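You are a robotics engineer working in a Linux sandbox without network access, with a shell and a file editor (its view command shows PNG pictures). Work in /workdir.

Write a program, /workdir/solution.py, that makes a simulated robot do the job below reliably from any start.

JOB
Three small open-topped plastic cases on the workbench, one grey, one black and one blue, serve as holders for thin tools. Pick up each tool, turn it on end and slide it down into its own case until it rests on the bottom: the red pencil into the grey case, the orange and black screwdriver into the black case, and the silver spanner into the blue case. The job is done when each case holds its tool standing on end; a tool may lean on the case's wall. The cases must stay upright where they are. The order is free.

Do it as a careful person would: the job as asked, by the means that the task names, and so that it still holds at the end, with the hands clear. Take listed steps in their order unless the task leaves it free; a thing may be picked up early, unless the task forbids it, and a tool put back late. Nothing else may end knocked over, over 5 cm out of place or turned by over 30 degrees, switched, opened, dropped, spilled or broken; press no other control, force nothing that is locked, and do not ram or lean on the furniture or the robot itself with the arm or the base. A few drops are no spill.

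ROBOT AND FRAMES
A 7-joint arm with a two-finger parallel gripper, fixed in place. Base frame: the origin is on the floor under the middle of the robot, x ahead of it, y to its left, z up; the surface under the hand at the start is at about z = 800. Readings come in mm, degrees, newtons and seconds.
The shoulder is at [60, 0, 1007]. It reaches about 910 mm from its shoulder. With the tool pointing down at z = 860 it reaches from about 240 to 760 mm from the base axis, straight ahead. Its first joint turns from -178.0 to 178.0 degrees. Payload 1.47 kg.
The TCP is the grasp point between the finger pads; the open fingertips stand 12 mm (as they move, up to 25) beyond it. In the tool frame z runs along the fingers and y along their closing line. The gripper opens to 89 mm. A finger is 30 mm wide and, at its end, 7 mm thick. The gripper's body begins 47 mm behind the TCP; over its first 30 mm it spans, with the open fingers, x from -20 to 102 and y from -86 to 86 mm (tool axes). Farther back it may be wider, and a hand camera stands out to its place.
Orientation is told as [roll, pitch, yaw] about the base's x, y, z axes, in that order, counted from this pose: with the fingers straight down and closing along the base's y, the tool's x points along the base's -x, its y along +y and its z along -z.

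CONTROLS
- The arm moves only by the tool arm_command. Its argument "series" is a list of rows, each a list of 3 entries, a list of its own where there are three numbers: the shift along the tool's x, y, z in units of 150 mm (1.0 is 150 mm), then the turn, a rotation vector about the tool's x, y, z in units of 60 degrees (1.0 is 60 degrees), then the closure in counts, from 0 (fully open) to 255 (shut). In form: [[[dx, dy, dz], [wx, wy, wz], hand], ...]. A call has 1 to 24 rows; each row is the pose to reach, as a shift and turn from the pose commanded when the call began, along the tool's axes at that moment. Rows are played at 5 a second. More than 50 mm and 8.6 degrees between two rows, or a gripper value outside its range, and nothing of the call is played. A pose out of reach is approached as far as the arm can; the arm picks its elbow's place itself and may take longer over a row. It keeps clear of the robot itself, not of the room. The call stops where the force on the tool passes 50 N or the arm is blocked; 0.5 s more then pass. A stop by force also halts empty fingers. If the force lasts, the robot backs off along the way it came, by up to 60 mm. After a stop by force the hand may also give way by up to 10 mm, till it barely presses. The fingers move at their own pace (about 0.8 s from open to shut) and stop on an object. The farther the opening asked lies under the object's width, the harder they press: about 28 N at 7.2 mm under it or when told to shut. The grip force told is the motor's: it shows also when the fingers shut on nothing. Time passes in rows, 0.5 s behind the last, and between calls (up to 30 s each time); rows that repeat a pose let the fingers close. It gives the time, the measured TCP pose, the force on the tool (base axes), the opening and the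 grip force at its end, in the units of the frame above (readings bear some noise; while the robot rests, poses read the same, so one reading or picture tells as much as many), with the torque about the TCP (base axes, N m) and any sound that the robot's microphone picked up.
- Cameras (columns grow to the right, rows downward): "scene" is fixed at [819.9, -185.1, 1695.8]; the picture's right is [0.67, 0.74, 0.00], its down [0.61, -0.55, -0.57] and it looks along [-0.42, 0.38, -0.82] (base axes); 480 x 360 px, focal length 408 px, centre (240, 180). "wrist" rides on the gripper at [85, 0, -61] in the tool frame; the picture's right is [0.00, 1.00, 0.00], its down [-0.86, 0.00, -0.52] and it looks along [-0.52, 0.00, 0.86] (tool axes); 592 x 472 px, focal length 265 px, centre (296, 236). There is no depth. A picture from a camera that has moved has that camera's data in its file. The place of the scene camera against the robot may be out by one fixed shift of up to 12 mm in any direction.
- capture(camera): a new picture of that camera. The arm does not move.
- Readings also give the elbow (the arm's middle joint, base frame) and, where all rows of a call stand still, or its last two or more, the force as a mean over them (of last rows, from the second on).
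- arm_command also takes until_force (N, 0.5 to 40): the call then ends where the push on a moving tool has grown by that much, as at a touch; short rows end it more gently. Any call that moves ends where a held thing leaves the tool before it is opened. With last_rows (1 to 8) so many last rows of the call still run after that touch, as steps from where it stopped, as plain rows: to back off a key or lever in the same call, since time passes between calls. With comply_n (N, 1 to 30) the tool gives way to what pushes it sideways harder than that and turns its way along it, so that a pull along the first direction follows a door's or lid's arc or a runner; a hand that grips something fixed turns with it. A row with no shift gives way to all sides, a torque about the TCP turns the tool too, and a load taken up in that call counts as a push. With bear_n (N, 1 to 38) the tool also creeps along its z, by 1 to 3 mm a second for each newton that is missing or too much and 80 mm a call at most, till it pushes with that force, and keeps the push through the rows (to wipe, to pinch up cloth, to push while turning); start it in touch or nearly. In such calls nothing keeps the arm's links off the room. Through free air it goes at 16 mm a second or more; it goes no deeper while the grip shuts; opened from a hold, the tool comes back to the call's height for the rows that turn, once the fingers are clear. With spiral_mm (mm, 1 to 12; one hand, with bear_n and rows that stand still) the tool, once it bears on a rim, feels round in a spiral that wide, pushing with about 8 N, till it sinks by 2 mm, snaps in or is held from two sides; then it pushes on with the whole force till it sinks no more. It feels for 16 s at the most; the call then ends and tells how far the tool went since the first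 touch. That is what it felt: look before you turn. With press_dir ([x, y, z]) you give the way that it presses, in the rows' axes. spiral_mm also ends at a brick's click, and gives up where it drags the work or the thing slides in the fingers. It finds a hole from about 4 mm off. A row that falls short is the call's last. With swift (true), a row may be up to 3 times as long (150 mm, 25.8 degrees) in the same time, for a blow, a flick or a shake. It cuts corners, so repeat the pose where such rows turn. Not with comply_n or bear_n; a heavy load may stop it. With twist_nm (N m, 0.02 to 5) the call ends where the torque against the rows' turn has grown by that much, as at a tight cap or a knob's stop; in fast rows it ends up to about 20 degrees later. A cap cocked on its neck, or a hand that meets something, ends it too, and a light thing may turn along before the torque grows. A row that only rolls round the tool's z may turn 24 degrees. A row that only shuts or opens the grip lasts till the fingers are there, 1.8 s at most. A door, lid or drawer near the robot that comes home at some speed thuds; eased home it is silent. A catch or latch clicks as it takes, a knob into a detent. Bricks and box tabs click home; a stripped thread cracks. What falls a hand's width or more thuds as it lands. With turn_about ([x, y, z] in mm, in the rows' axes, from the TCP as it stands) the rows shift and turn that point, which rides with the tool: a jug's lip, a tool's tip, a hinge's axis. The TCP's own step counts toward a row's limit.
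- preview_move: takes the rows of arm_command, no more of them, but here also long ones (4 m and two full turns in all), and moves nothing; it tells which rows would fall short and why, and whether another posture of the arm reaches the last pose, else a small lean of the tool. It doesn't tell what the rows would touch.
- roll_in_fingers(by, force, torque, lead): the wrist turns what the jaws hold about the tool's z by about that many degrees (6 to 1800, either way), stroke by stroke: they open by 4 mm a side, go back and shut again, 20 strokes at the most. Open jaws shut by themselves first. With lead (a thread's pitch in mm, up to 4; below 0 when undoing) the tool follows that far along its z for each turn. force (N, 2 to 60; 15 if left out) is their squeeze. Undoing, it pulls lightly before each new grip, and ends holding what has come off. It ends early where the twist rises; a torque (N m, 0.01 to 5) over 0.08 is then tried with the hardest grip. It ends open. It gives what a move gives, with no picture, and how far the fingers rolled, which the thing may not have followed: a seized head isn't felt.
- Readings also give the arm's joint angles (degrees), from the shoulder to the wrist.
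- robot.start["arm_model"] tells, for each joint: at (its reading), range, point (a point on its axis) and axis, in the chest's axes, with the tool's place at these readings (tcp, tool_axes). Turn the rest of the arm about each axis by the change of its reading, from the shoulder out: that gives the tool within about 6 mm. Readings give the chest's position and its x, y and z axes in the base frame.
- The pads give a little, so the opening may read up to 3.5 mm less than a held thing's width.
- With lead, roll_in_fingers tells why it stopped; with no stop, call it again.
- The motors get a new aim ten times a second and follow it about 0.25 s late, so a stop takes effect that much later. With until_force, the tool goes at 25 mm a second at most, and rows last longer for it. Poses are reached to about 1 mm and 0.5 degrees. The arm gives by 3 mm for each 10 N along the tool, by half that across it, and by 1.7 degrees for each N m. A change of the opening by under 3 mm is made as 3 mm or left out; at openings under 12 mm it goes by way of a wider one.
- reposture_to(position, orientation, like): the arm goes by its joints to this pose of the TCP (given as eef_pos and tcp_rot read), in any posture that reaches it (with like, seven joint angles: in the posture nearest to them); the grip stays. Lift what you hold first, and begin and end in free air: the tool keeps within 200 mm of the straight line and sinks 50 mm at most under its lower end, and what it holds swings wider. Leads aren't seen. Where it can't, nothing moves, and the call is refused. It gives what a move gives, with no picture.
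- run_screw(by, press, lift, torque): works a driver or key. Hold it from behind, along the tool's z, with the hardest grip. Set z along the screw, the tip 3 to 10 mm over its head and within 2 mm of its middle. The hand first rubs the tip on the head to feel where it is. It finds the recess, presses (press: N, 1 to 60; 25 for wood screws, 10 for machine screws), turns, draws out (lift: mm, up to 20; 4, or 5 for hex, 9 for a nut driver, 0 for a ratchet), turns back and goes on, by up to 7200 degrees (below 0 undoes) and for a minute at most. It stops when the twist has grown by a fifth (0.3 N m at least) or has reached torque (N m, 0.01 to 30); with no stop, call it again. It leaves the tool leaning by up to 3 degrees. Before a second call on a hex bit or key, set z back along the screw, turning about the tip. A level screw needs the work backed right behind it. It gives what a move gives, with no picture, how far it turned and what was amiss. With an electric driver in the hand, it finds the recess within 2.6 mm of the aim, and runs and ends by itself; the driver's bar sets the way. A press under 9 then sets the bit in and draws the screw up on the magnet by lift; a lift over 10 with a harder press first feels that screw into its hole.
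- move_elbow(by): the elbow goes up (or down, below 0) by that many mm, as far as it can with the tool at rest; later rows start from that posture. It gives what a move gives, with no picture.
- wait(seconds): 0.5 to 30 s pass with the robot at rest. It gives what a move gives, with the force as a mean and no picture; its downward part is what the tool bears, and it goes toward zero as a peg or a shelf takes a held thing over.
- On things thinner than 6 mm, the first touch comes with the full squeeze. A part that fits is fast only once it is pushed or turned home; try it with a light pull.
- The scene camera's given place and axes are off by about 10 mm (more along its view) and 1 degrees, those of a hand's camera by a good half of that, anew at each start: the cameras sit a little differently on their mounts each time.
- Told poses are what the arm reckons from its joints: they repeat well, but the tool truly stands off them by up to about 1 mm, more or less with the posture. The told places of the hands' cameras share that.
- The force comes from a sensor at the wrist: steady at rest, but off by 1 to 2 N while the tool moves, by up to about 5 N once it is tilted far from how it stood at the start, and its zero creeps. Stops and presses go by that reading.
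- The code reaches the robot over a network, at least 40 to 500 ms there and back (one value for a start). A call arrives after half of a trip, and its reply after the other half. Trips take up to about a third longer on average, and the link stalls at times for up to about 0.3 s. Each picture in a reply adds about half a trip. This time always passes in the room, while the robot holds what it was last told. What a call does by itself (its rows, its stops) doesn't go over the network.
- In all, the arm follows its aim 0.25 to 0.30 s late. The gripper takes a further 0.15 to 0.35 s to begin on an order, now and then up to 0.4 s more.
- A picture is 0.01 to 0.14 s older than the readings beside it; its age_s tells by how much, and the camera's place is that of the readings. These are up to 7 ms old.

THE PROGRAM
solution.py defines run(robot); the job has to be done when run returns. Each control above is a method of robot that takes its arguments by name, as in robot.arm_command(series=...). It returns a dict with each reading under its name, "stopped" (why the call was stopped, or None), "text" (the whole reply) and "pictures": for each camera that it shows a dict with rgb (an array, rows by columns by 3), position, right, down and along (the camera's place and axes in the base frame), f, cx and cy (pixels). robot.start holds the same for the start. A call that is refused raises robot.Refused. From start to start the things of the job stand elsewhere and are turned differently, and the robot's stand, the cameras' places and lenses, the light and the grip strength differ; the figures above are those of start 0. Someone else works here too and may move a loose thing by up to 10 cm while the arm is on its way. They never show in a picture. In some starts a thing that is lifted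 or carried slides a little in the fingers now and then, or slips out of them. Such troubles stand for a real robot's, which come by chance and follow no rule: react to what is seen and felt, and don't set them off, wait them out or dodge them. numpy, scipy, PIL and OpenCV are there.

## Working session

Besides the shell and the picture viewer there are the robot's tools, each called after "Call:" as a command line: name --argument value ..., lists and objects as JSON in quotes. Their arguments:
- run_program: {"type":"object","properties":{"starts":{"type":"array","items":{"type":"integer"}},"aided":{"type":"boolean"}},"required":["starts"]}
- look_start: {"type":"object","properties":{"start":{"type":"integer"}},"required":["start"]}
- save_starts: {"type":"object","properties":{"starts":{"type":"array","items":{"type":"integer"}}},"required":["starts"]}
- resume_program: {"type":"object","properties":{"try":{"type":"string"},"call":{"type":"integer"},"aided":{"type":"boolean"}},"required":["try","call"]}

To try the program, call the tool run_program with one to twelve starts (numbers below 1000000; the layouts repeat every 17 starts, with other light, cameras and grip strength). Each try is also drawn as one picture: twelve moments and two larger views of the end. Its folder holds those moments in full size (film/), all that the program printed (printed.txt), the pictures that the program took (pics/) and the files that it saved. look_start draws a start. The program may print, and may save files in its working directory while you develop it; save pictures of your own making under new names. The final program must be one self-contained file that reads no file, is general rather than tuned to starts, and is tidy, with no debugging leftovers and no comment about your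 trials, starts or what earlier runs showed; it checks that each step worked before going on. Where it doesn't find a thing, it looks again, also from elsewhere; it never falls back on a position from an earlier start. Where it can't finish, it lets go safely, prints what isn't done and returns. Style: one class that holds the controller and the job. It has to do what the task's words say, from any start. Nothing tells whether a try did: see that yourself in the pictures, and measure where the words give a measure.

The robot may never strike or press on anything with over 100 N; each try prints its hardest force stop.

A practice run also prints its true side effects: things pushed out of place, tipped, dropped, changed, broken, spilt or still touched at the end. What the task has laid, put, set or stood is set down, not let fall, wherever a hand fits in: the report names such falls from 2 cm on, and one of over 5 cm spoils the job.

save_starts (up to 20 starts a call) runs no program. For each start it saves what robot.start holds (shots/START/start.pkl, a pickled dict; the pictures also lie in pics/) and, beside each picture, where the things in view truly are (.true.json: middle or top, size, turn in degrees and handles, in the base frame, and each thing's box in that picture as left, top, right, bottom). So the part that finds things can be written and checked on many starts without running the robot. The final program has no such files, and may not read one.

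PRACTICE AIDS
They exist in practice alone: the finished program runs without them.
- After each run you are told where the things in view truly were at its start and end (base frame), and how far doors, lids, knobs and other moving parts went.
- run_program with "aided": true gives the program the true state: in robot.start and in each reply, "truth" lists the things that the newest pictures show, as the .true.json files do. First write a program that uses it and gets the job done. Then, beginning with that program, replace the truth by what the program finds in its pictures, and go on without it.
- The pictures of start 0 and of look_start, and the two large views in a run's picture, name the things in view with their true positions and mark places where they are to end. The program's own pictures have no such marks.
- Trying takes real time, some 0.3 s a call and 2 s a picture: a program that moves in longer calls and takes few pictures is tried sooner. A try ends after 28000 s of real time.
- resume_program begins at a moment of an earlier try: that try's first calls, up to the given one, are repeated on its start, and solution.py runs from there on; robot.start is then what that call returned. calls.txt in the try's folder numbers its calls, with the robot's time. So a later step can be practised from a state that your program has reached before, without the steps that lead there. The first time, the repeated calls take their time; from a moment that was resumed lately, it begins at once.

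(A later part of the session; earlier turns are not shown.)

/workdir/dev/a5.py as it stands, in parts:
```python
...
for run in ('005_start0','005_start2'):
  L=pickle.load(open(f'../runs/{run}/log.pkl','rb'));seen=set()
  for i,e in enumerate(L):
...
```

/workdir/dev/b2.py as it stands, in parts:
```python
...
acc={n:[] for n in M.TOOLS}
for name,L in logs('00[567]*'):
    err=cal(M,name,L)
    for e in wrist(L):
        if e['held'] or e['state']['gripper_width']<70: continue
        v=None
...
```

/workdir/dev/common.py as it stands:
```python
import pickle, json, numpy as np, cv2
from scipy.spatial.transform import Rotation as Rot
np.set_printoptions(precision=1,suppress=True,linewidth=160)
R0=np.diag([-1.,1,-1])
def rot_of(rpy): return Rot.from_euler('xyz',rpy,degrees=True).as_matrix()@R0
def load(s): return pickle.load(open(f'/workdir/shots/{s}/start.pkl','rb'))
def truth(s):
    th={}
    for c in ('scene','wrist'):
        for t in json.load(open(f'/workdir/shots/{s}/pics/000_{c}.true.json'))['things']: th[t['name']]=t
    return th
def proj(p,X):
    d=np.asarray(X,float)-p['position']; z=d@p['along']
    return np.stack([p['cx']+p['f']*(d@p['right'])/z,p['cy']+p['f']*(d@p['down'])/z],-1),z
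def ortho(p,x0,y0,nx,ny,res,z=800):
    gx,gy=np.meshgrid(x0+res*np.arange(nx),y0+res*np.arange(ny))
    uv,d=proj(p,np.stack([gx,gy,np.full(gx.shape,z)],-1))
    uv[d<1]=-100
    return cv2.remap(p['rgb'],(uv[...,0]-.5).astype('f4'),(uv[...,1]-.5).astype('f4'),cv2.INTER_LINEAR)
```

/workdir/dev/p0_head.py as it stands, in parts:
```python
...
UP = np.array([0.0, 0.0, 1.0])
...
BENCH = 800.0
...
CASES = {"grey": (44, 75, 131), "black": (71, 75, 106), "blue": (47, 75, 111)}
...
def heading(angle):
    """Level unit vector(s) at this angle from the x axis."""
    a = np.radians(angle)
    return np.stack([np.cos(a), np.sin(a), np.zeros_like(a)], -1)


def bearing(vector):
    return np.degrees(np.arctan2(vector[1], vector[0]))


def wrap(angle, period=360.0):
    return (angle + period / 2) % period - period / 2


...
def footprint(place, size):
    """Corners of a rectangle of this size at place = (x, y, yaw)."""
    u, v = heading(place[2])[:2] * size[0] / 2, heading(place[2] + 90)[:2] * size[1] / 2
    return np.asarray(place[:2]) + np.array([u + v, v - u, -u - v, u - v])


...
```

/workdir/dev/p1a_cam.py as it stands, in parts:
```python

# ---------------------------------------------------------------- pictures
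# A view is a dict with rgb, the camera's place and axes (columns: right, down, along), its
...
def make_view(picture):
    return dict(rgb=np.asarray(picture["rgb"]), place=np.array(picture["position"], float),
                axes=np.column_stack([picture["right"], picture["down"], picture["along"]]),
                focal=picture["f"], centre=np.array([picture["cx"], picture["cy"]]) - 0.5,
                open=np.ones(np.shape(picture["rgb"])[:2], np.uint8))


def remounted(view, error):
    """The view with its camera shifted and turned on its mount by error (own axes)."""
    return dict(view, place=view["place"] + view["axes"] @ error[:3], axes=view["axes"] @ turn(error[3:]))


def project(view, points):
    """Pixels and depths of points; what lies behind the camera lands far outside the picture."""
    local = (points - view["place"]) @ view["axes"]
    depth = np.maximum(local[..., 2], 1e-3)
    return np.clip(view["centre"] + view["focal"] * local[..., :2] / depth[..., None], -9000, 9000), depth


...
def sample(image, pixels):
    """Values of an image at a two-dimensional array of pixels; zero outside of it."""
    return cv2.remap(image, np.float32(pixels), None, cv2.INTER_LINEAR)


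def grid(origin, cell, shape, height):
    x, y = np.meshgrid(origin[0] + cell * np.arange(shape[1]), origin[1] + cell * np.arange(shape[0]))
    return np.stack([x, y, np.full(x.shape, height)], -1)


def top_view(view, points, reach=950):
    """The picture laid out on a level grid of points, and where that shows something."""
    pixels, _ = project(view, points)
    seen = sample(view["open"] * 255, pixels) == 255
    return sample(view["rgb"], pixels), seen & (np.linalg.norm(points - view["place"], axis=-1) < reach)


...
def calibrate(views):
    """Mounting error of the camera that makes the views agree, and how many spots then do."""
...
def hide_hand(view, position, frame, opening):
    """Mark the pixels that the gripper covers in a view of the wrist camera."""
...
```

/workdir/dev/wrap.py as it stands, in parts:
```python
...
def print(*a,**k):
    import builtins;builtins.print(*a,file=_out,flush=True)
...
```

View /workdir/view/t.png

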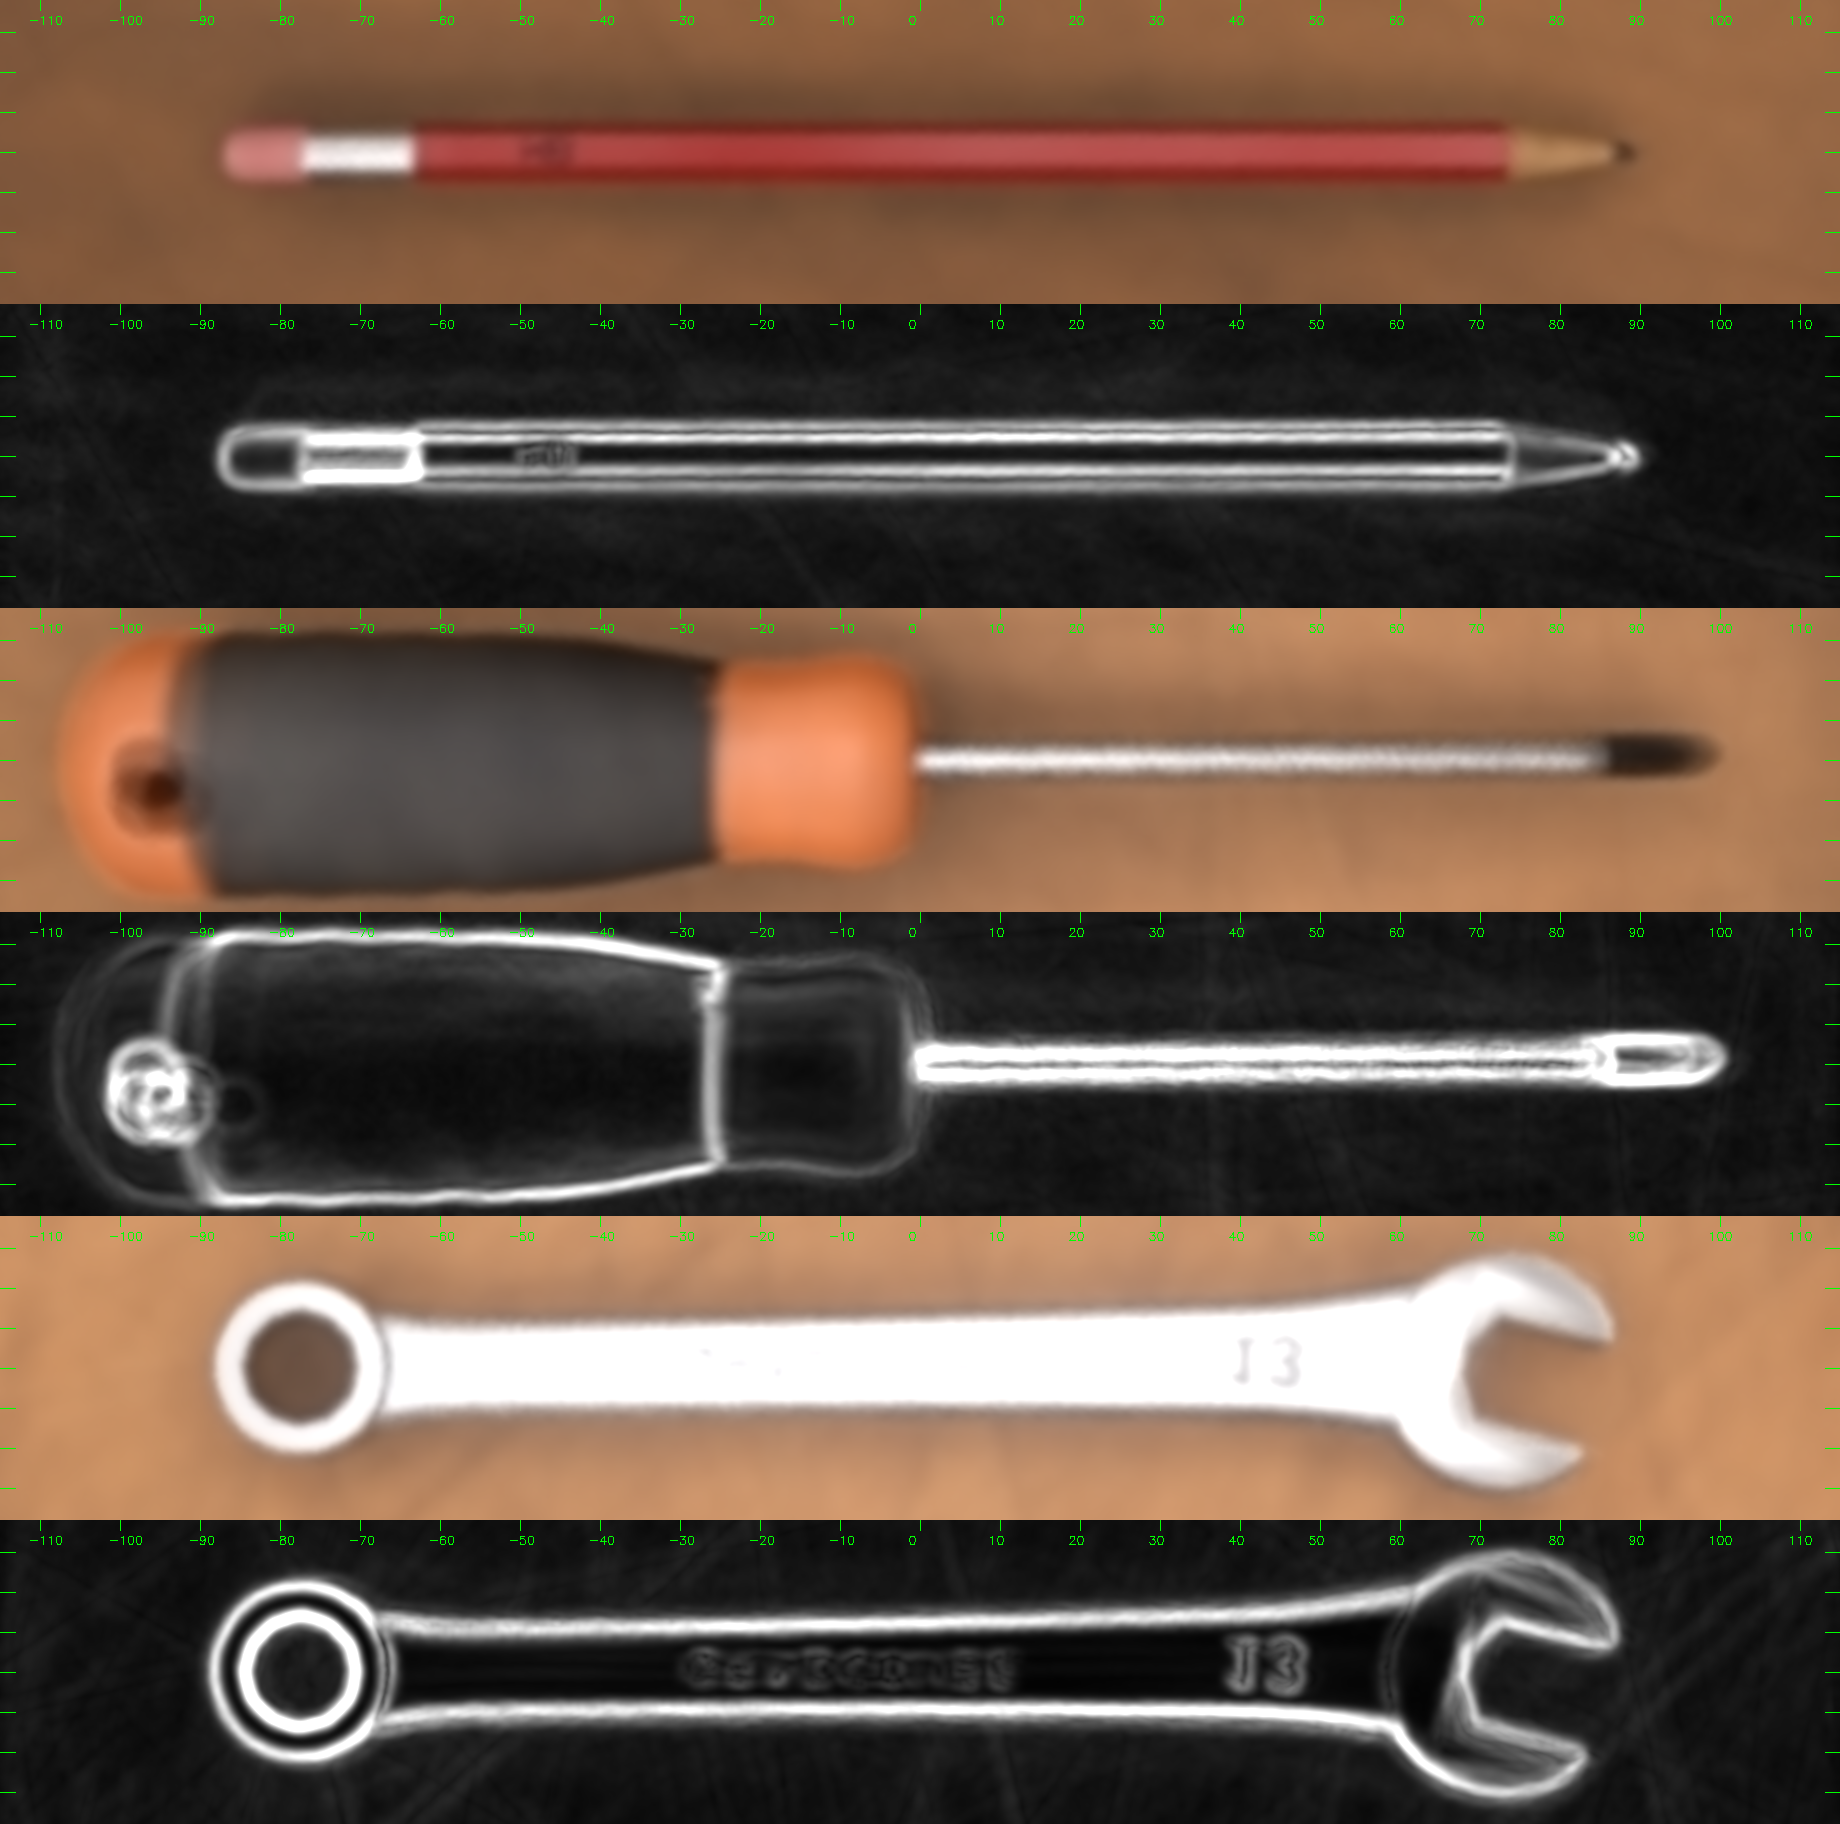

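```bash
cd /workdir/dev; cat > p1b_find.py <<'E'


def ramp(value, low, high):
    return np.clip((value - low) / (high - low), 0, 1)


def colour_maps(view):
    """How much each pixel looks like each colour, judged against the wood of the bench."""
    logs = np.log(cv2.GaussianBlur(np.float32(view["rgb"]), (0, 0), 0.6) + 8)
    red, yellow, light = logs[..., 0] - logs[..., 1], logs[..., 1] - logs[..., 2], logs.mean(-1)
    wood = (np.abs(red - 0.37) < 0.15) & (np.abs(yellow - 0.42) < 0.25) & (view["open"] > 0)
    wood_red, wood_yellow = (float(np.median(np.append(c[wood], 0.37))) for c in (red, yellow))
    weight = np.float32(wood) + 1e-3
    light -= cv2.blur(light * weight, (121, 121)) / cv2.blur(weight, (121, 121))
    warmth = (red + yellow) / (wood_red + wood_yellow)
    blue = ramp(warmth, -0.4, -0.9)
    neutral = ramp(warmth, 0.8, 0.35) * (1 - blue)
    dark = ramp(light, -0.5, -1.1)
    return dict(blue=blue, neutral=neutral, black=neutral * dark, grey=neutral * (1 - dark),
                red=ramp(red - wood_red - yellow + wood_yellow, 0.1, 0.6),
                orange=ramp(red - wood_red, 0.08, 0.3) * ramp(yellow - wood_yellow, -0.15, 0))


def edge_field(view, blur):
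    """Strength and direction of the edges in a picture, as vectors at twice the gradient's angle."""
    logs = np.log(np.float32(view["rgb"]) + 15)
    logs = cv2.GaussianBlur(2.5 * logs - 1.5 * logs.mean(-1, keepdims=True), (0, 0), blur)
    down, right = np.gradient(logs * np.float32(blur), axis=(0, 1))
    energy = cv2.GaussianBlur((right ** 2 + down ** 2).sum(-1), (0, 0), 1.5 * blur) + 0.08 ** 2
    field = np.dstack([(right ** 2 - down ** 2).sum(-1), 2 * (right * down).sum(-1)])
    return field * (view["open"] / energy)[..., None].astype(np.float32)


def edge_match(field, pixels, steps):
    """How well edges run through the pixels along the steps."""
    value, (x, y) = sample(field, pixels), np.moveaxis(steps, -1, 0)
    return (value[..., 0] * (y * y - x * x) - value[..., 1] * 2 * x * y) / (x * x + y * y + 1e-9)


def lattice(*spans):
    """All combinations of values from -reach to reach, for spans of (reach, step)."""
    values = [step * np.arange(-round(reach / step), round(reach / step) + 1) for reach, step in spans]
    return np.stack(np.meshgrid(*values, indexing="ij"), -1).reshape(-1, len(spans))


def climb(score, guess, steps, rounds=6):
    """The best place near the guess by a search in ever smaller steps, and its score."""
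    moves = lattice(*[(step, step) for step in steps])
    for _ in range(rounds):
        scores = score(guess + moves)
        move = moves[np.argmax(scores)]
        guess, moves = guess + move, moves * (0.8 if move.any() else 0.5)
    return guess, scores.max()


# ---------------------------------------------------------------- finding the cases

def case_spots(name, views, centre, radius, count):
    """Spots at which the views show an upright patch of the case's colour, best first."""
    height, cell = CASES[name][2], 8
    spots = grid(np.subtract(centre, radius), cell, (int(2 * radius / cell) + 1,) * 2, BENCH)
    inside = [(0, side, share * height) for side in (-14, 14) for share in (0.15, 0.5, 0.85)]
    outside = [(0, side, share * height) for side in (-62, 62) for share in (0.2, 0.8)]
    outside += [(-62, 0, 0), (62, 0, height)]
    total, seen = 0, 1
    for view in views:
        away = heading(bearing(np.moveaxis(spots - view["place"], -1, 0)))
        across = np.cross(UP, away)
        values = [sample(view["colours"][name], project(view, spots + a * away + b * across + c * UP)[0])
                  for a, b, c in inside + outside]
        visible = sample(view["open"], project(view, spots + UP * height / 2)[0])
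        total = total + visible * (np.mean(values[:len(inside)], 0) - np.mean(values[len(inside):], 0))
        seen = seen + visible
    score = total / seen
    peaks = score * (score == ndimage.maximum_filter(score, 9))
    order = np.argsort(-peaks, axis=None)[:count]
    return spots.reshape(-1, 3)[order[peaks.ravel()[order] > 0.4 * peaks.max()], :2]


def case_score(name, views, places, level):
    """How well the case's rim and outline show at each place, on average over the views."""
    size = CASES[name]
    normals = heading(places[:, 2, None] + [0, 90, 180, 270])
    sides = np.roll(normals, -1, 1)
    half = np.tile(size[:2], 2)[:, None] / 2
    feet = np.column_stack([places[:, :2], np.full(len(places), BENCH)])[:, None]
    corners = feet + normals * half + sides * np.roll(half, -1, 0)
    starts = np.concatenate([corners + UP * size[2], corners, corners], 1)
    ends = np.concatenate([np.roll(starts[:, :4], 1, 1), np.roll(corners, 1, 1), starts[:, :4]], 1)
    points = starts[:, :, None] + (ends - starts)[:, :, None] * np.linspace(0.1, 0.9, 5)[:, None]
    total, seen = 0, 0.5
    for view in views:
        facing = ((view["place"] - corners) * normals).sum(-1) > 0
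        outline = np.repeat(np.hstack([~facing, facing, facing != np.roll(facing, -1, 1)]), 5, 1)
        shown = outline | (np.arange(60) < 20)
        pixels, _ = project(view, points)
        steps = np.gradient(pixels, axis=2).reshape(len(places), -1, 2)
        pixels = pixels.reshape(steps.shape)
        outward = steps[..., ::-1] * [1, -1] / (np.linalg.norm(steps, axis=-1, keepdims=True) + 1e-6)
        outward *= np.sign((outward * (pixels - pixels.mean(1, keepdims=True))).sum(-1, keepdims=True))
        gap = outward * (4, 2)[level]
        visible = sample(view["open"], pixels - gap) * sample(view["open"], pixels + gap)
        contrast = sample(view["colours"][name], pixels - gap) - sample(view["colours"][name], pixels + gap)
        edges = edge_match(view["edges"][level], pixels, steps)
        total = total + ((contrast * visible * outline).sum(1) / outline.sum(1)
                         + (edges * shown).sum(1) / shown.sum(1) / 2) / 2
        seen = seen + visible.mean()
    return total / seen


def fit_case(name, views, spot):
    """Best place of a case near a spot, and its score."""
    places = [*spot, 0] + lattice((12, 4), (12, 4), (90, 10))
    scores = case_score(name, views, places, 0)
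    fits = [climb(lambda p: case_score(name, views, p, 1), places[i], (2.5, 2.5, 5), 8)
            for i in np.argsort(-scores)[:6]]
    return max(fits, key=lambda fit: fit[1])


def find_case(name, views, centre, radius):
    """Best place of a case within the radius of a centre, and its score."""
    fits = [fit_case(name, views, spot) for spot in case_spots(name, views, centre, radius, 4)]
    return max(fits, key=lambda fit: fit[1], default=(None, 0))
E
cat > vis.py <<'E'
from common import *
import types,glob,time,sys,os
def module(*files):
    M=types.ModuleType('m');exec(compile(''.join(open('/workdir/dev/'+f).read() for f in files),'src','exec'),M.__dict__);return M
def logs(pat='00[567]*'):
    for d in sorted(glob.glob('/workdir/runs/'+pat)):
        if os.path.exists(d+'/log.pkl'): yield d.split('/')[-1],pickle.load(open(d+'/log.pkl','rb'))
def wrist(L): return [e for e in L if e['pictures'] and 'wrist' in e['pictures']]
def cal(M,name,L):
    f='/workdir/dev/cal.pkl';C=pickle.load(open(f,'rb')) if os.path.exists(f) else {}
    if name not in C:
        W=wrist(L);C[name]=M.calibrate([M.make_view(w['pictures']['wrist']) for w in W[:1]+[w for w in W[1:] if w['state']['eef_pos'][2]>1000 and w['state']['gripper_width']>50][:8]])[0];pickle.dump(C,open(f,'wb'))
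    return C[name]
def prep(M,v):
    v['colours']=M.colour_maps(v);v['edges']=[M.edge_field(v,b) for b in (2.,1.)];return v
def view(M,e,err,full=True):
    v=M.remounted(M.make_view(e['pictures']['wrist']),err)
    M.hide_hand(v,np.array(e['state']['eef_pos']),rot_of(e['state']['tcp_rot']),e['state']['gripper_width'])
    return prep(M,v) if full else v
def tplace(t): return np.array([*t['centre'][:2],t['yaw']],float)
def first_truth(L):
    T={}
    for e in L:
        for n,t in e['truth'].items(): T.setdefault(n,t)
    return T
E
cat > b3.py <<'E'
from vis import *
M=module('p0_head.py','p1a_cam.py','p1b_find.py')
for name,L in logs():
    err=cal(M,name,L);W=wrist(L)[:5];V=[view(M,e,err) for e in W];T=first_truth(L)
    out=name[4:].ljust(8);t0=time.time()
    for n in M.CASES:
        sp=M.case_spots(n,V,(450,100),700,4)
        F=sorted([M.fit_case(n,V,s) for s in sp],key=lambda f:-f[1]);p=tplace(T[n])
        d=F[0][0]-p;d[2]=M.wrap(d[2],180)
        out+=' | %s %s %.2f/%.2f'%(n[:3],d,F[0][1],max([f[1] for f in F if np.hypot(*(f[0]-p)[:2])>20]+[0]))
    print(out,'%.1fs'%(time.time()-t0),flush=True)
E
python b3.py
```

```text
start0   | gre [ 1.7 -1.5  0. ] 0.37/0.16 | bla [-3.  -0.1  0.5] 0.28/0.07 | blu [-1.7  0.7 -0.1] 0.35/0.00 2.8s
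start2   | gre [ 1.1  1.4 -0.5] 0.35/0.16 | bla [-4.1 -0.7 -0.3] 0.32/0.06 | blu [11.  11.7  0.4] 0.22/0.00 2.6s
start1   | gre [ 0.3 -0.1  0.8] 0.32/0.23 | bla [20.7 14.6 88.8] 0.13/0.13 | blu [1.1 2.5 0. ] 0.27/0.00 3.2s
start10  | gre [ 1.9 -0.6  0. ] 0.40/0.11 | bla [ -2.9   0.4 -89.9] 0.26/0.14 | blu [-0.7  0.1 -0.1] 0.44/0.00 3.2s
start13  | gre [ 0.6 -0.4  0.2] 0.44/0.18 | bla [ 6.2 10.6 69.7] 0.18/0.00 | blu [ 0.1  2.6 -1. ] 0.37/0.00 2.3s
start14  | gre [-0.1  1.3 -0.2] 0.41/0.15 | bla [-3.7 -0.9 -1. ] 0.21/0.07 | blu [1.3 1.2 4.7] 0.34/0.12 3.3s
start3   | gre [ 2.9 -1.9 -1.7] 0.39/0.16 | bla [  5.6  -1.3 -77.7] 0.20/0.00 | blu [ 1.2 -1.4  0.2] 0.45/0.00 2.4s
start4   | gre [-1.7  2.1 -0.4] 0.33/0.20 | bla [ 548.5 -696.1   59. ] 0.19/0.19 | blu [-0.8  2.2  3.2] 0.34/0.00 3.0s
start5   | gre [ 2.5 -1.4 -0.3] 0.33/0.15 | bla [-2.4 -0.5 -1.4] 0.26/0.06 | blu [ 15.5  13.2 -88.7] 0.29/0.29 2.2s
start7   | gre [-0.7  0.5 -2.7] 0.40/0.22 | bla [  3.1  -2.3 -89.1] 0.29/0.10 | blu [-1.1  0.5 -0.5] 0.40/0.00 3.1s
start11  | gre [-322.5  814.4   43.7] 0.29/0.29 | bla [-2.3  0.8  0.4] 0.34/0.09 | blu [ 1.6 -0.8  1. ] 0.39/0.00 2.8s
start12  | gre [ 1.6 -2.9  1.2] 0.36/0.18 | bla [ 9.5 19.5  3.7] 0.15/0.15 | blu [-0.7 -3.   4.7] 0.37/0.00 2.0s
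start15  | gre [2.8 0.1 0.5] 0.44/0.16 | bla [  0.2   2.2 -89.4] 0.27/0.08 | blu [ 0.5 -1.8 -5. ] 0.35/0.00 2.2s
start16  | gre [ -9.1   7.7 -45.7] 0.24/0.23 | bla [ 1.2  0.  88. ] 0.44/0.00 | blu [ 0.5  1.2 -3.3] 0.51/0.00 1.9s
start19  | gre [6.6 4.6 4.4] 0.23/0.23 | bla [ 0.1 -4.4 89.8] 0.41/0.00 | blu [-2.7  0.1 -0.9] 0.36/0.00 2.4s
start24  | gre [ 3.3 -0.5 -0.5] 0.46/0.19 | bla [ 1.7  2.2 -2.4] 0.28/0.18 | blu [ 1.2 -0.5  3.1] 0.40/0.00 2.6s
start34  | gre [ 3.3  0.6 -2.3] 0.37/0.17 | bla [-1.4  0.1  0.2] 0.36/0.11 | blu [2.2 4.4 7.6] 0.31/0.00 3.2s
start41  | gre [20.8 11.5 80.9] 0.21/0.21 | bla [-12.8   2.3 -87.4] 0.23/0.00 | blu [-2.1 -9.6  3.1] 0.29/0.00 3.2s
start58  | gre [ 1.2 -1.3 -2.8] 0.44/0.21 | bla [-3.2  0.1  0. ] 0.29/0.06 | blu [10.2 18.5 87.8] 0.29/0.29 1.9s
start6   | gre [8.6 5.2 6.8] 0.28/0.26 | bla [ 2.7 -0.4  3. ] 0.32/0.15 | blu [ 1.1  0.8 -4.7] 0.36/0.00 2.3s
start8   | gre [13.6 -9.1  1.2] 0.31/0.20 | bla [  3.1   3.6 -87.8] 0.41/0.11 | blu [-1.2  1.1  4.5] 0.47/0.00 3.0s
start9   | gre [2.3 1.  2.7] 0.39/0.24 | bla [-1.   5.7 89.7] 0.28/0.00 | blu [-4.2  0.5  4.5] 0.33/0.00 1.6s
```

```bash
cd /workdir/dev; cat > b4.py <<'E'
from vis import *
M=module('p0_head.py','p1a_cam.py','p1b_find.py')
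T=[]
def box(im,v,place,size,col,k,o):
    c=M.footprint(place,size)
    for z in (800,800+size[2]):
        p=(M.project(v,np.column_stack([c,[z]*4]))[0]+.5-o)*k-.5
        cv2.polylines(im,[np.int32(p*8)],True,col,1,cv2.LINE_AA,3)
for name,L in list(logs('007_start4*'))+list(logs('007_start12')):
    err=cal(M,name,L);W=wrist(L);tr=first_truth(L)
    for n in M.CASES:
        for e in W[1:6]:
            v=view(M,e,err);p=tplace(tr[n])
            c=M.project(v,np.array([*p[:2],860]))[0];o=np.round(c-55).astype(int)
            cut=lambda im:cv2.warpAffine(im,np.array([[3,0,-3*o[0]+1],[0,3,-3*o[1]+1]],float),(330,330),flags=cv2.INTER_CUBIC)
            im=cut(v['rgb']);box(im,v,p,M.CASES[n],(0,255,0),3,o)
            cm=np.repeat((cut(v['colours'][n]).clip(0,1)*255).astype('u1')[...,None],3,2)
            im[:110,:110]=cv2.resize(cm,(110,110))
            T.append(im)
cv2.imwrite('/workdir/view/t.png',np.vstack([np.hstack(T[i:i+5]) for i in range(0,len(T),5)])[...,::-1])
E
python b4.py
```

```text
(no output)
```

View /workdir/view/t.png

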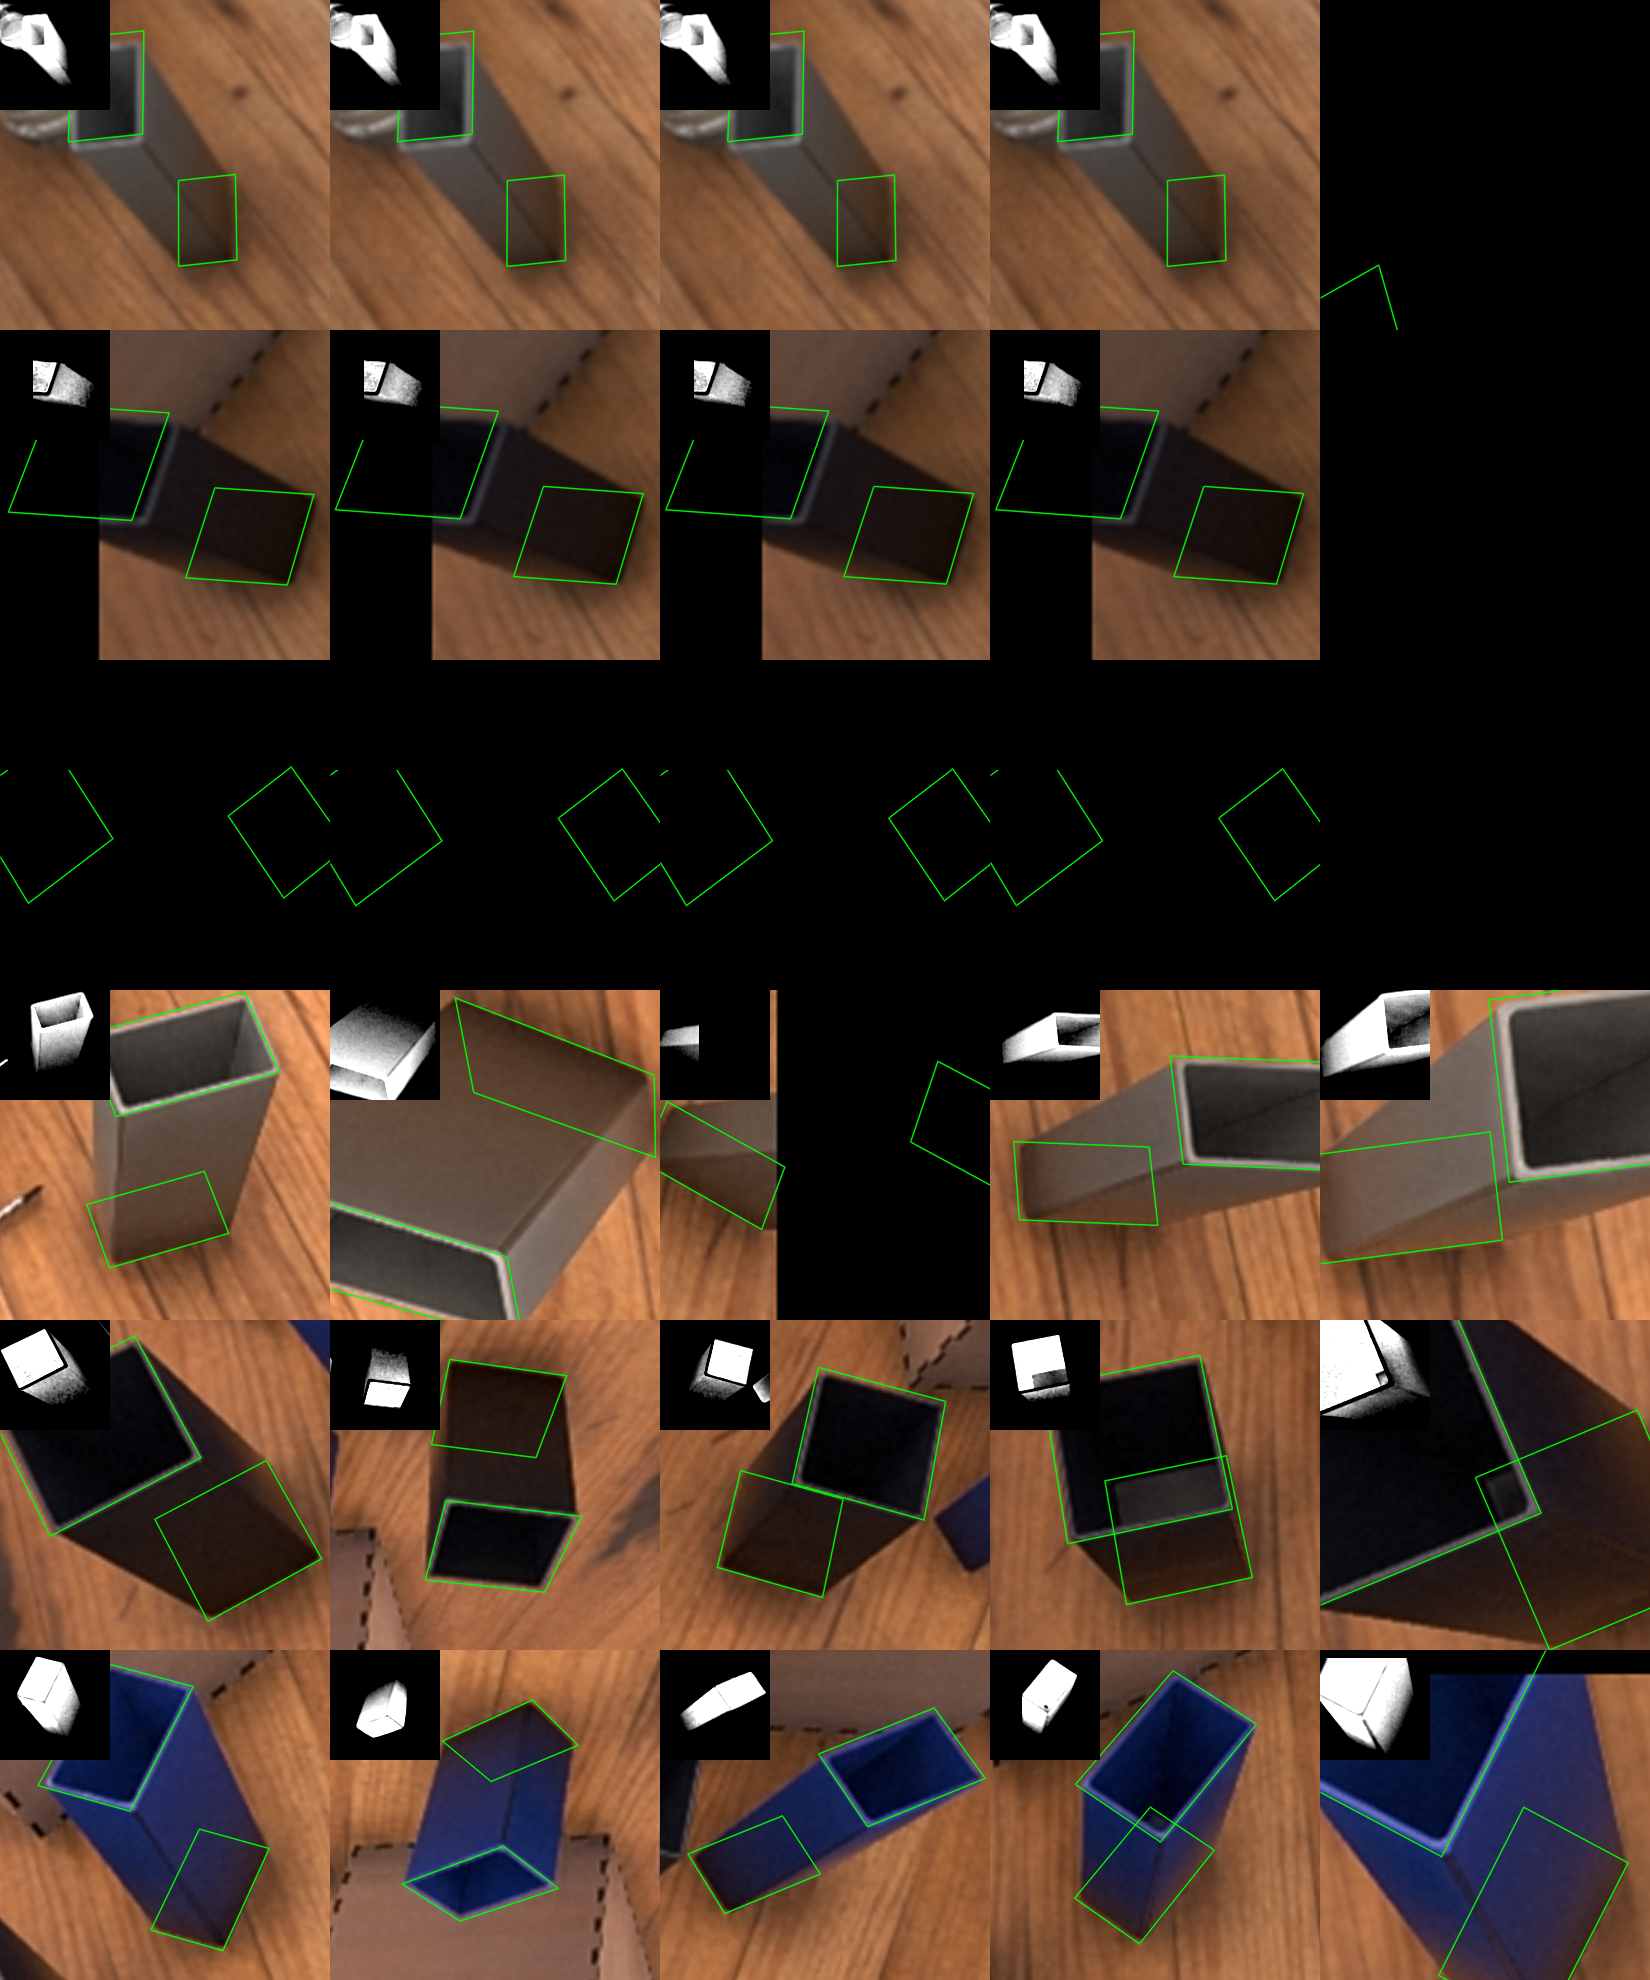

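```bash
cd /workdir/dev; cat a5.py; sed -n 1,40p a4.py; python -c "
from common import *
B=pickle.load(open('bench_T.pkl','rb'));print(type(B),B[0] if 0 in B else B)
for s in range(17):
    S=load(s);p=S['pictures']['scene'];c=p['position']+p['along']*(800-p['position'][2])/p['along'][2]
    T=truth(s);P=np.array([t['centre'][:2] for t in T.values()])-[60,0];b=np.degrees(np.arctan2(P[:,1],P[:,0]))
    print(s,np.array(S['eef_pos']),np.array(S['tcp_rot']),np.array(S['joint angles']),'aim %.0f %.0f'%(np.degrees(np.arctan2(c[1],c[0]-60)),np.hypot(c[0]-60,c[1])),'b %.0f %.0f'%(b.min(),b.max()),len(T))
"
```

```text
from common import *
T=[]
for run in ('005_start0','005_start2'):
  L=pickle.load(open(f'../runs/{run}/log.pkl','rb'));seen=set()
  for i,e in enumerate(L):
    if e['pictures'] and e['stack'][:2]==['snap','work'] and abs(e['state']['eef_pos'][2]-895)<3 and e['state']['gripper_width']>50:
        p=e['pictures'].get('wrist')
        if not p: continue
        n=min((k for k in e['truth'] if k in('pencil','spanner','screwdriver')),key=lambda k:np.linalg.norm(np.array(e['truth'][k]['centre'])-e['state']['eef_pos']))
        if n in seen: continue
        seen.add(n);t=e['truth'][n];a=np.radians(t['yaw']);u=np.array([np.cos(a),np.sin(a),0]);v=np.array([u[1],-u[0],0])
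        S,W=np.meshgrid(np.arange(-120,120,.3),np.arange(-30,30,.3))
        uv,_=proj(p,np.array(t['centre'])+S[...,None]*u+W[...,None]*v)
        im=cv2.remap(p['rgb'],(uv[...,0]-.5).astype('f4'),(uv[...,1]-.5).astype('f4'),cv2.INTER_CUBIC)
        for s in range(-100,101,10): cv2.line(im,(int((s+120)/.3),0),(int((s+120)/.3),20 if s%50==0 else 8),(0,255,0))
        T.append(im)
while len(T)<6:T.append(T[0]*0)
cv2.imwrite('../view/t.png',np.hstack([np.vstack(T[:3]),np.vstack(T[3:])])[...,::-1])
from common import *
from explib import Arm
tiles=[]
def sph(arm,q,w):
    t,R,P,A=[a[0] for a in arm.fk(q)]
    S=[]
    H=[(0,0,-170,46),(0,0,-215,48),(0,0,-260,50),(0,0,-125,42),(0,25,-95,32),(0,-25,-95,32),(0,30,-58,24),(0,-30,-58,24),(0,0,-58,24),(-40,0,-100,28),(85,0,-65,24),(55,0,-100,14)]
    for h in H: S.append((t+R@h[:3],h[3]))
    root=P[4]-A[4]*342.5
    S+=[(P[4],65),(P[3],85),(P[1],85),((P[1]+P[2])/2,75),(P[2],70)]+[(P[4]-A[4]*k,65) for k in(85,170,255)]+[(root,70)]
    return S
L=pickle.load(open('../runs/003_start0/log.pkl','rb'));arm=Arm(load(0))
items=[(L[i][1]['pictures']['scene'],L[i][2]['joint angles']) for i in (14,22)]+[(load(s)['pictures']['scene'],load(s)['joint angles']) for s in (1,4,9,15)]
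for p,q in items:
    im=cv2.resize(p['rgb'],None,fx=1.3,fy=1.3,interpolation=cv2.INTER_CUBIC)
    for c,r in sph(arm,q,8):
        u,z=proj(p,c);cv2.circle(im,tuple((u*1.3).astype(int)),int(1.3*r*p['f']/z),(0,255,0))
    u,z=proj(p,np.array([[-40,190,740],[-40,190,1400]]));cv2.line(im,tuple((u[0]*1.3).astype(int)),tuple((u[1]*1.3).astype(int)),(255,0,0))
    tiles.append(im)
cv2.imwrite('../view/t.png',np.vstack([np.hstack(tiles[:3]),np.hstack(tiles[3:])])[...,::-1])
def ray(s,u,v):
    p=load(s)['pictures']['scene'];return p['position'],p['along']+p['right']*(u-240)/p['f']+p['down']*(v-180)/p['f']
def tri(l):
    A=0;b=0
    for o,d in l:
        d=d/np.linalg.norm(d);M=np.eye(3)-np.outer(d,d);A=A+M;b=b+M@o
    return np.linalg.solve(A,b)
print('pole foot',tri([ray(0,128,118),ray(2,103,133),ray(3,416,193),ray(4,372,157),ray(5,50,250),ray(15,435,243)]))
A=[];b=[]
for s,u,v in ((0,97,0),(3,480,60),(4,430,0),(8,0,10),(12,58,0),(15,480,150),(2,60,50)):
    o,d=ray(s,u,v);n=np.array([-d[1],d[0]]);n/=np.linalg.norm(n);A.append(n);b.append(n@o[:2])
print(np.linalg.lstsq(A,b,rcond=None)[0])
<class 'dict'> [[1. 0. 0.]
 [0. 1. 0.]
 [0. 0. 1.]]
0 [ 306.8  315.2 1184.8] [-0.1 -0.1  0.1] [  51.7  -10.7    0.3   92.3   -0.1   98.4 -128.1] aim 37 379 b -7 51 6
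1 [ 346.7  157.4 1153.6] [0.  0.  0.1] [  66.7  -30.5  -25.3  110.8  -12.6   97.  -137. ] aim 34 703 b 28 72 6
2 [ 249.9  301.2 1243.4] [0.  0.  0.1] [  55.6  -13.6    1.6   84.3    0.4  109.3 -122.7] aim 71 503 b 35 80 6
3 [ 293.8  127.4 1178. ] [ 0.   0.  -0.1] [  58.6  -38.2  -16.5  112.9  -10.4  103.9 -137. ] aim -32 321 b -56 61 7
4 [  16.3  375.  1233. ] [0.  0.1 0.2] [ 95.8 -10.8   0.7  83.6   0.2 107.1 -83.7] aim 49 417 b 29 66 6
5 [ 307.1   91.6 1161.4] [0. 0. 0.] [  65.   -43.5  -23.5  116.4  -16.5  104.1 -136.7] aim 83 704 b 37 84 6
6 [ 377.5  105.  1233.1] [0.1 0.  0. ] [  85.7  -30.1  -40.3   89.7  -20.5  112.6 -138.8] aim 40 675 b 20 88 6
7 [ 384.   176.1 1220.2] [0. 0. 0.] [  76.1  -18.1  -35.1   88.6  -10.8  106.  -140.7] aim 7 457 b -41 31 6
8 [ 294.8  124.4 1215.5] [0.1 0.1 0. ] [  62.2  -35.3  -18.1  103.8  -10.9  109.8 -136.5] aim 41 422 b -15 51 6
9 [ 291.5  359.5 1175.7] [0. 0. 0.] [  56.3   -6.1    0.8   89.1    0.1   97.  -122.9] aim 9 535 b 21 55 6
10 [ 455.9   56.5 1196.2] [0. 0. 0.] [  86.8  -24.7  -56.2   88.5  -21.1  104.8 -152.5] aim 18 591 b 28 61 6
11 [ 300.5  111.8 1220.6] [0. 0. 0.] [  62.2  -35.4  -19.5  102.6  -11.9  110.9 -138.1] aim 34 511 b -9 36 6
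12 [ 436.3  258.2 1181.9] [0. 0. 0.] [  34.     0.2    0.4   81.     0.    98.8 -145.6] aim 50 492 b 15 62 6
13 [ 312.   247.4 1222.8] [0. 0. 0.] [  44.3  -16.4    0.2   90.8    0.   105.6 -135.5] aim 36 596 b 30 76 6
14 [ 183.7  366.4 1215.8] [0.1 0.  0.2] [  70.6  -10.8    0.6   86.9    0.1  103.9 -109. ] aim 61 686 b 32 71 6
15 [ 399.2  297.  1154.8] [0. 0. 0.] [  40.4   -2.8    0.8   89.1    0.    93.6 -138.8] aim 26 484 b 28 71 6
16 [ 325.6 -218.5 1223.4] [ 0.3 -0.3 -0.3] [-34.1 -18.   -4.1  92.1  -0.9 105.8 142. ] aim -16 473 b -59 -13 6
```

```bash
cd /workdir/dev; cat > b5.py <<'E'
from vis import *
M=module('p0_head.py','p1a_cam.py','p1b_find.py')
B=pickle.load(open('bench_T.pkl','rb'))
G=M.grid((-100,-600),2,(800,650),800.)
acc=[]
for name,L in logs('00[67]*'):
    s=int(name.split('start')[1])
    if s not in (12,13,14,15,3,8): continue
    err=cal(M,name,L);Ti=np.linalg.inv(B[s])
    P=G.copy();P[...,:2]=G[...,:2]@Ti[:2,:2].T+Ti[:2,2]
    for e in wrist(L)[:5]:
        im,seen=M.top_view(view(M,e,err,False),P);im=im.astype('f4');im[~seen]=np.nan;acc.append(im)
im=np.nan_to_num(np.nanmedian(acc,0)).astype('u1').copy()
px=lambda p:tuple(np.int32((np.array(p[:2])-[-100,-600])/2))
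for s in range(17):
    c=B[s]@[60,0,1];cv2.circle(im,px(c),4,(0,255,0),-1);cv2.putText(im,str(s),px(c),0,.4,(255,255,255));cv2.circle(im,px(c),215,(0,200,0),1)
    for n,t in truth(s).items():
        cv2.circle(im,px(B[s]@[*t['centre'][:2],1]),3,(0,0,255) if 'case' in n else (255,255,0),-1)
cv2.imwrite('../view/t.png',im[::-1,:,::-1])
E
python b5.py 2>/dev/null
```

```text
(no output)
```

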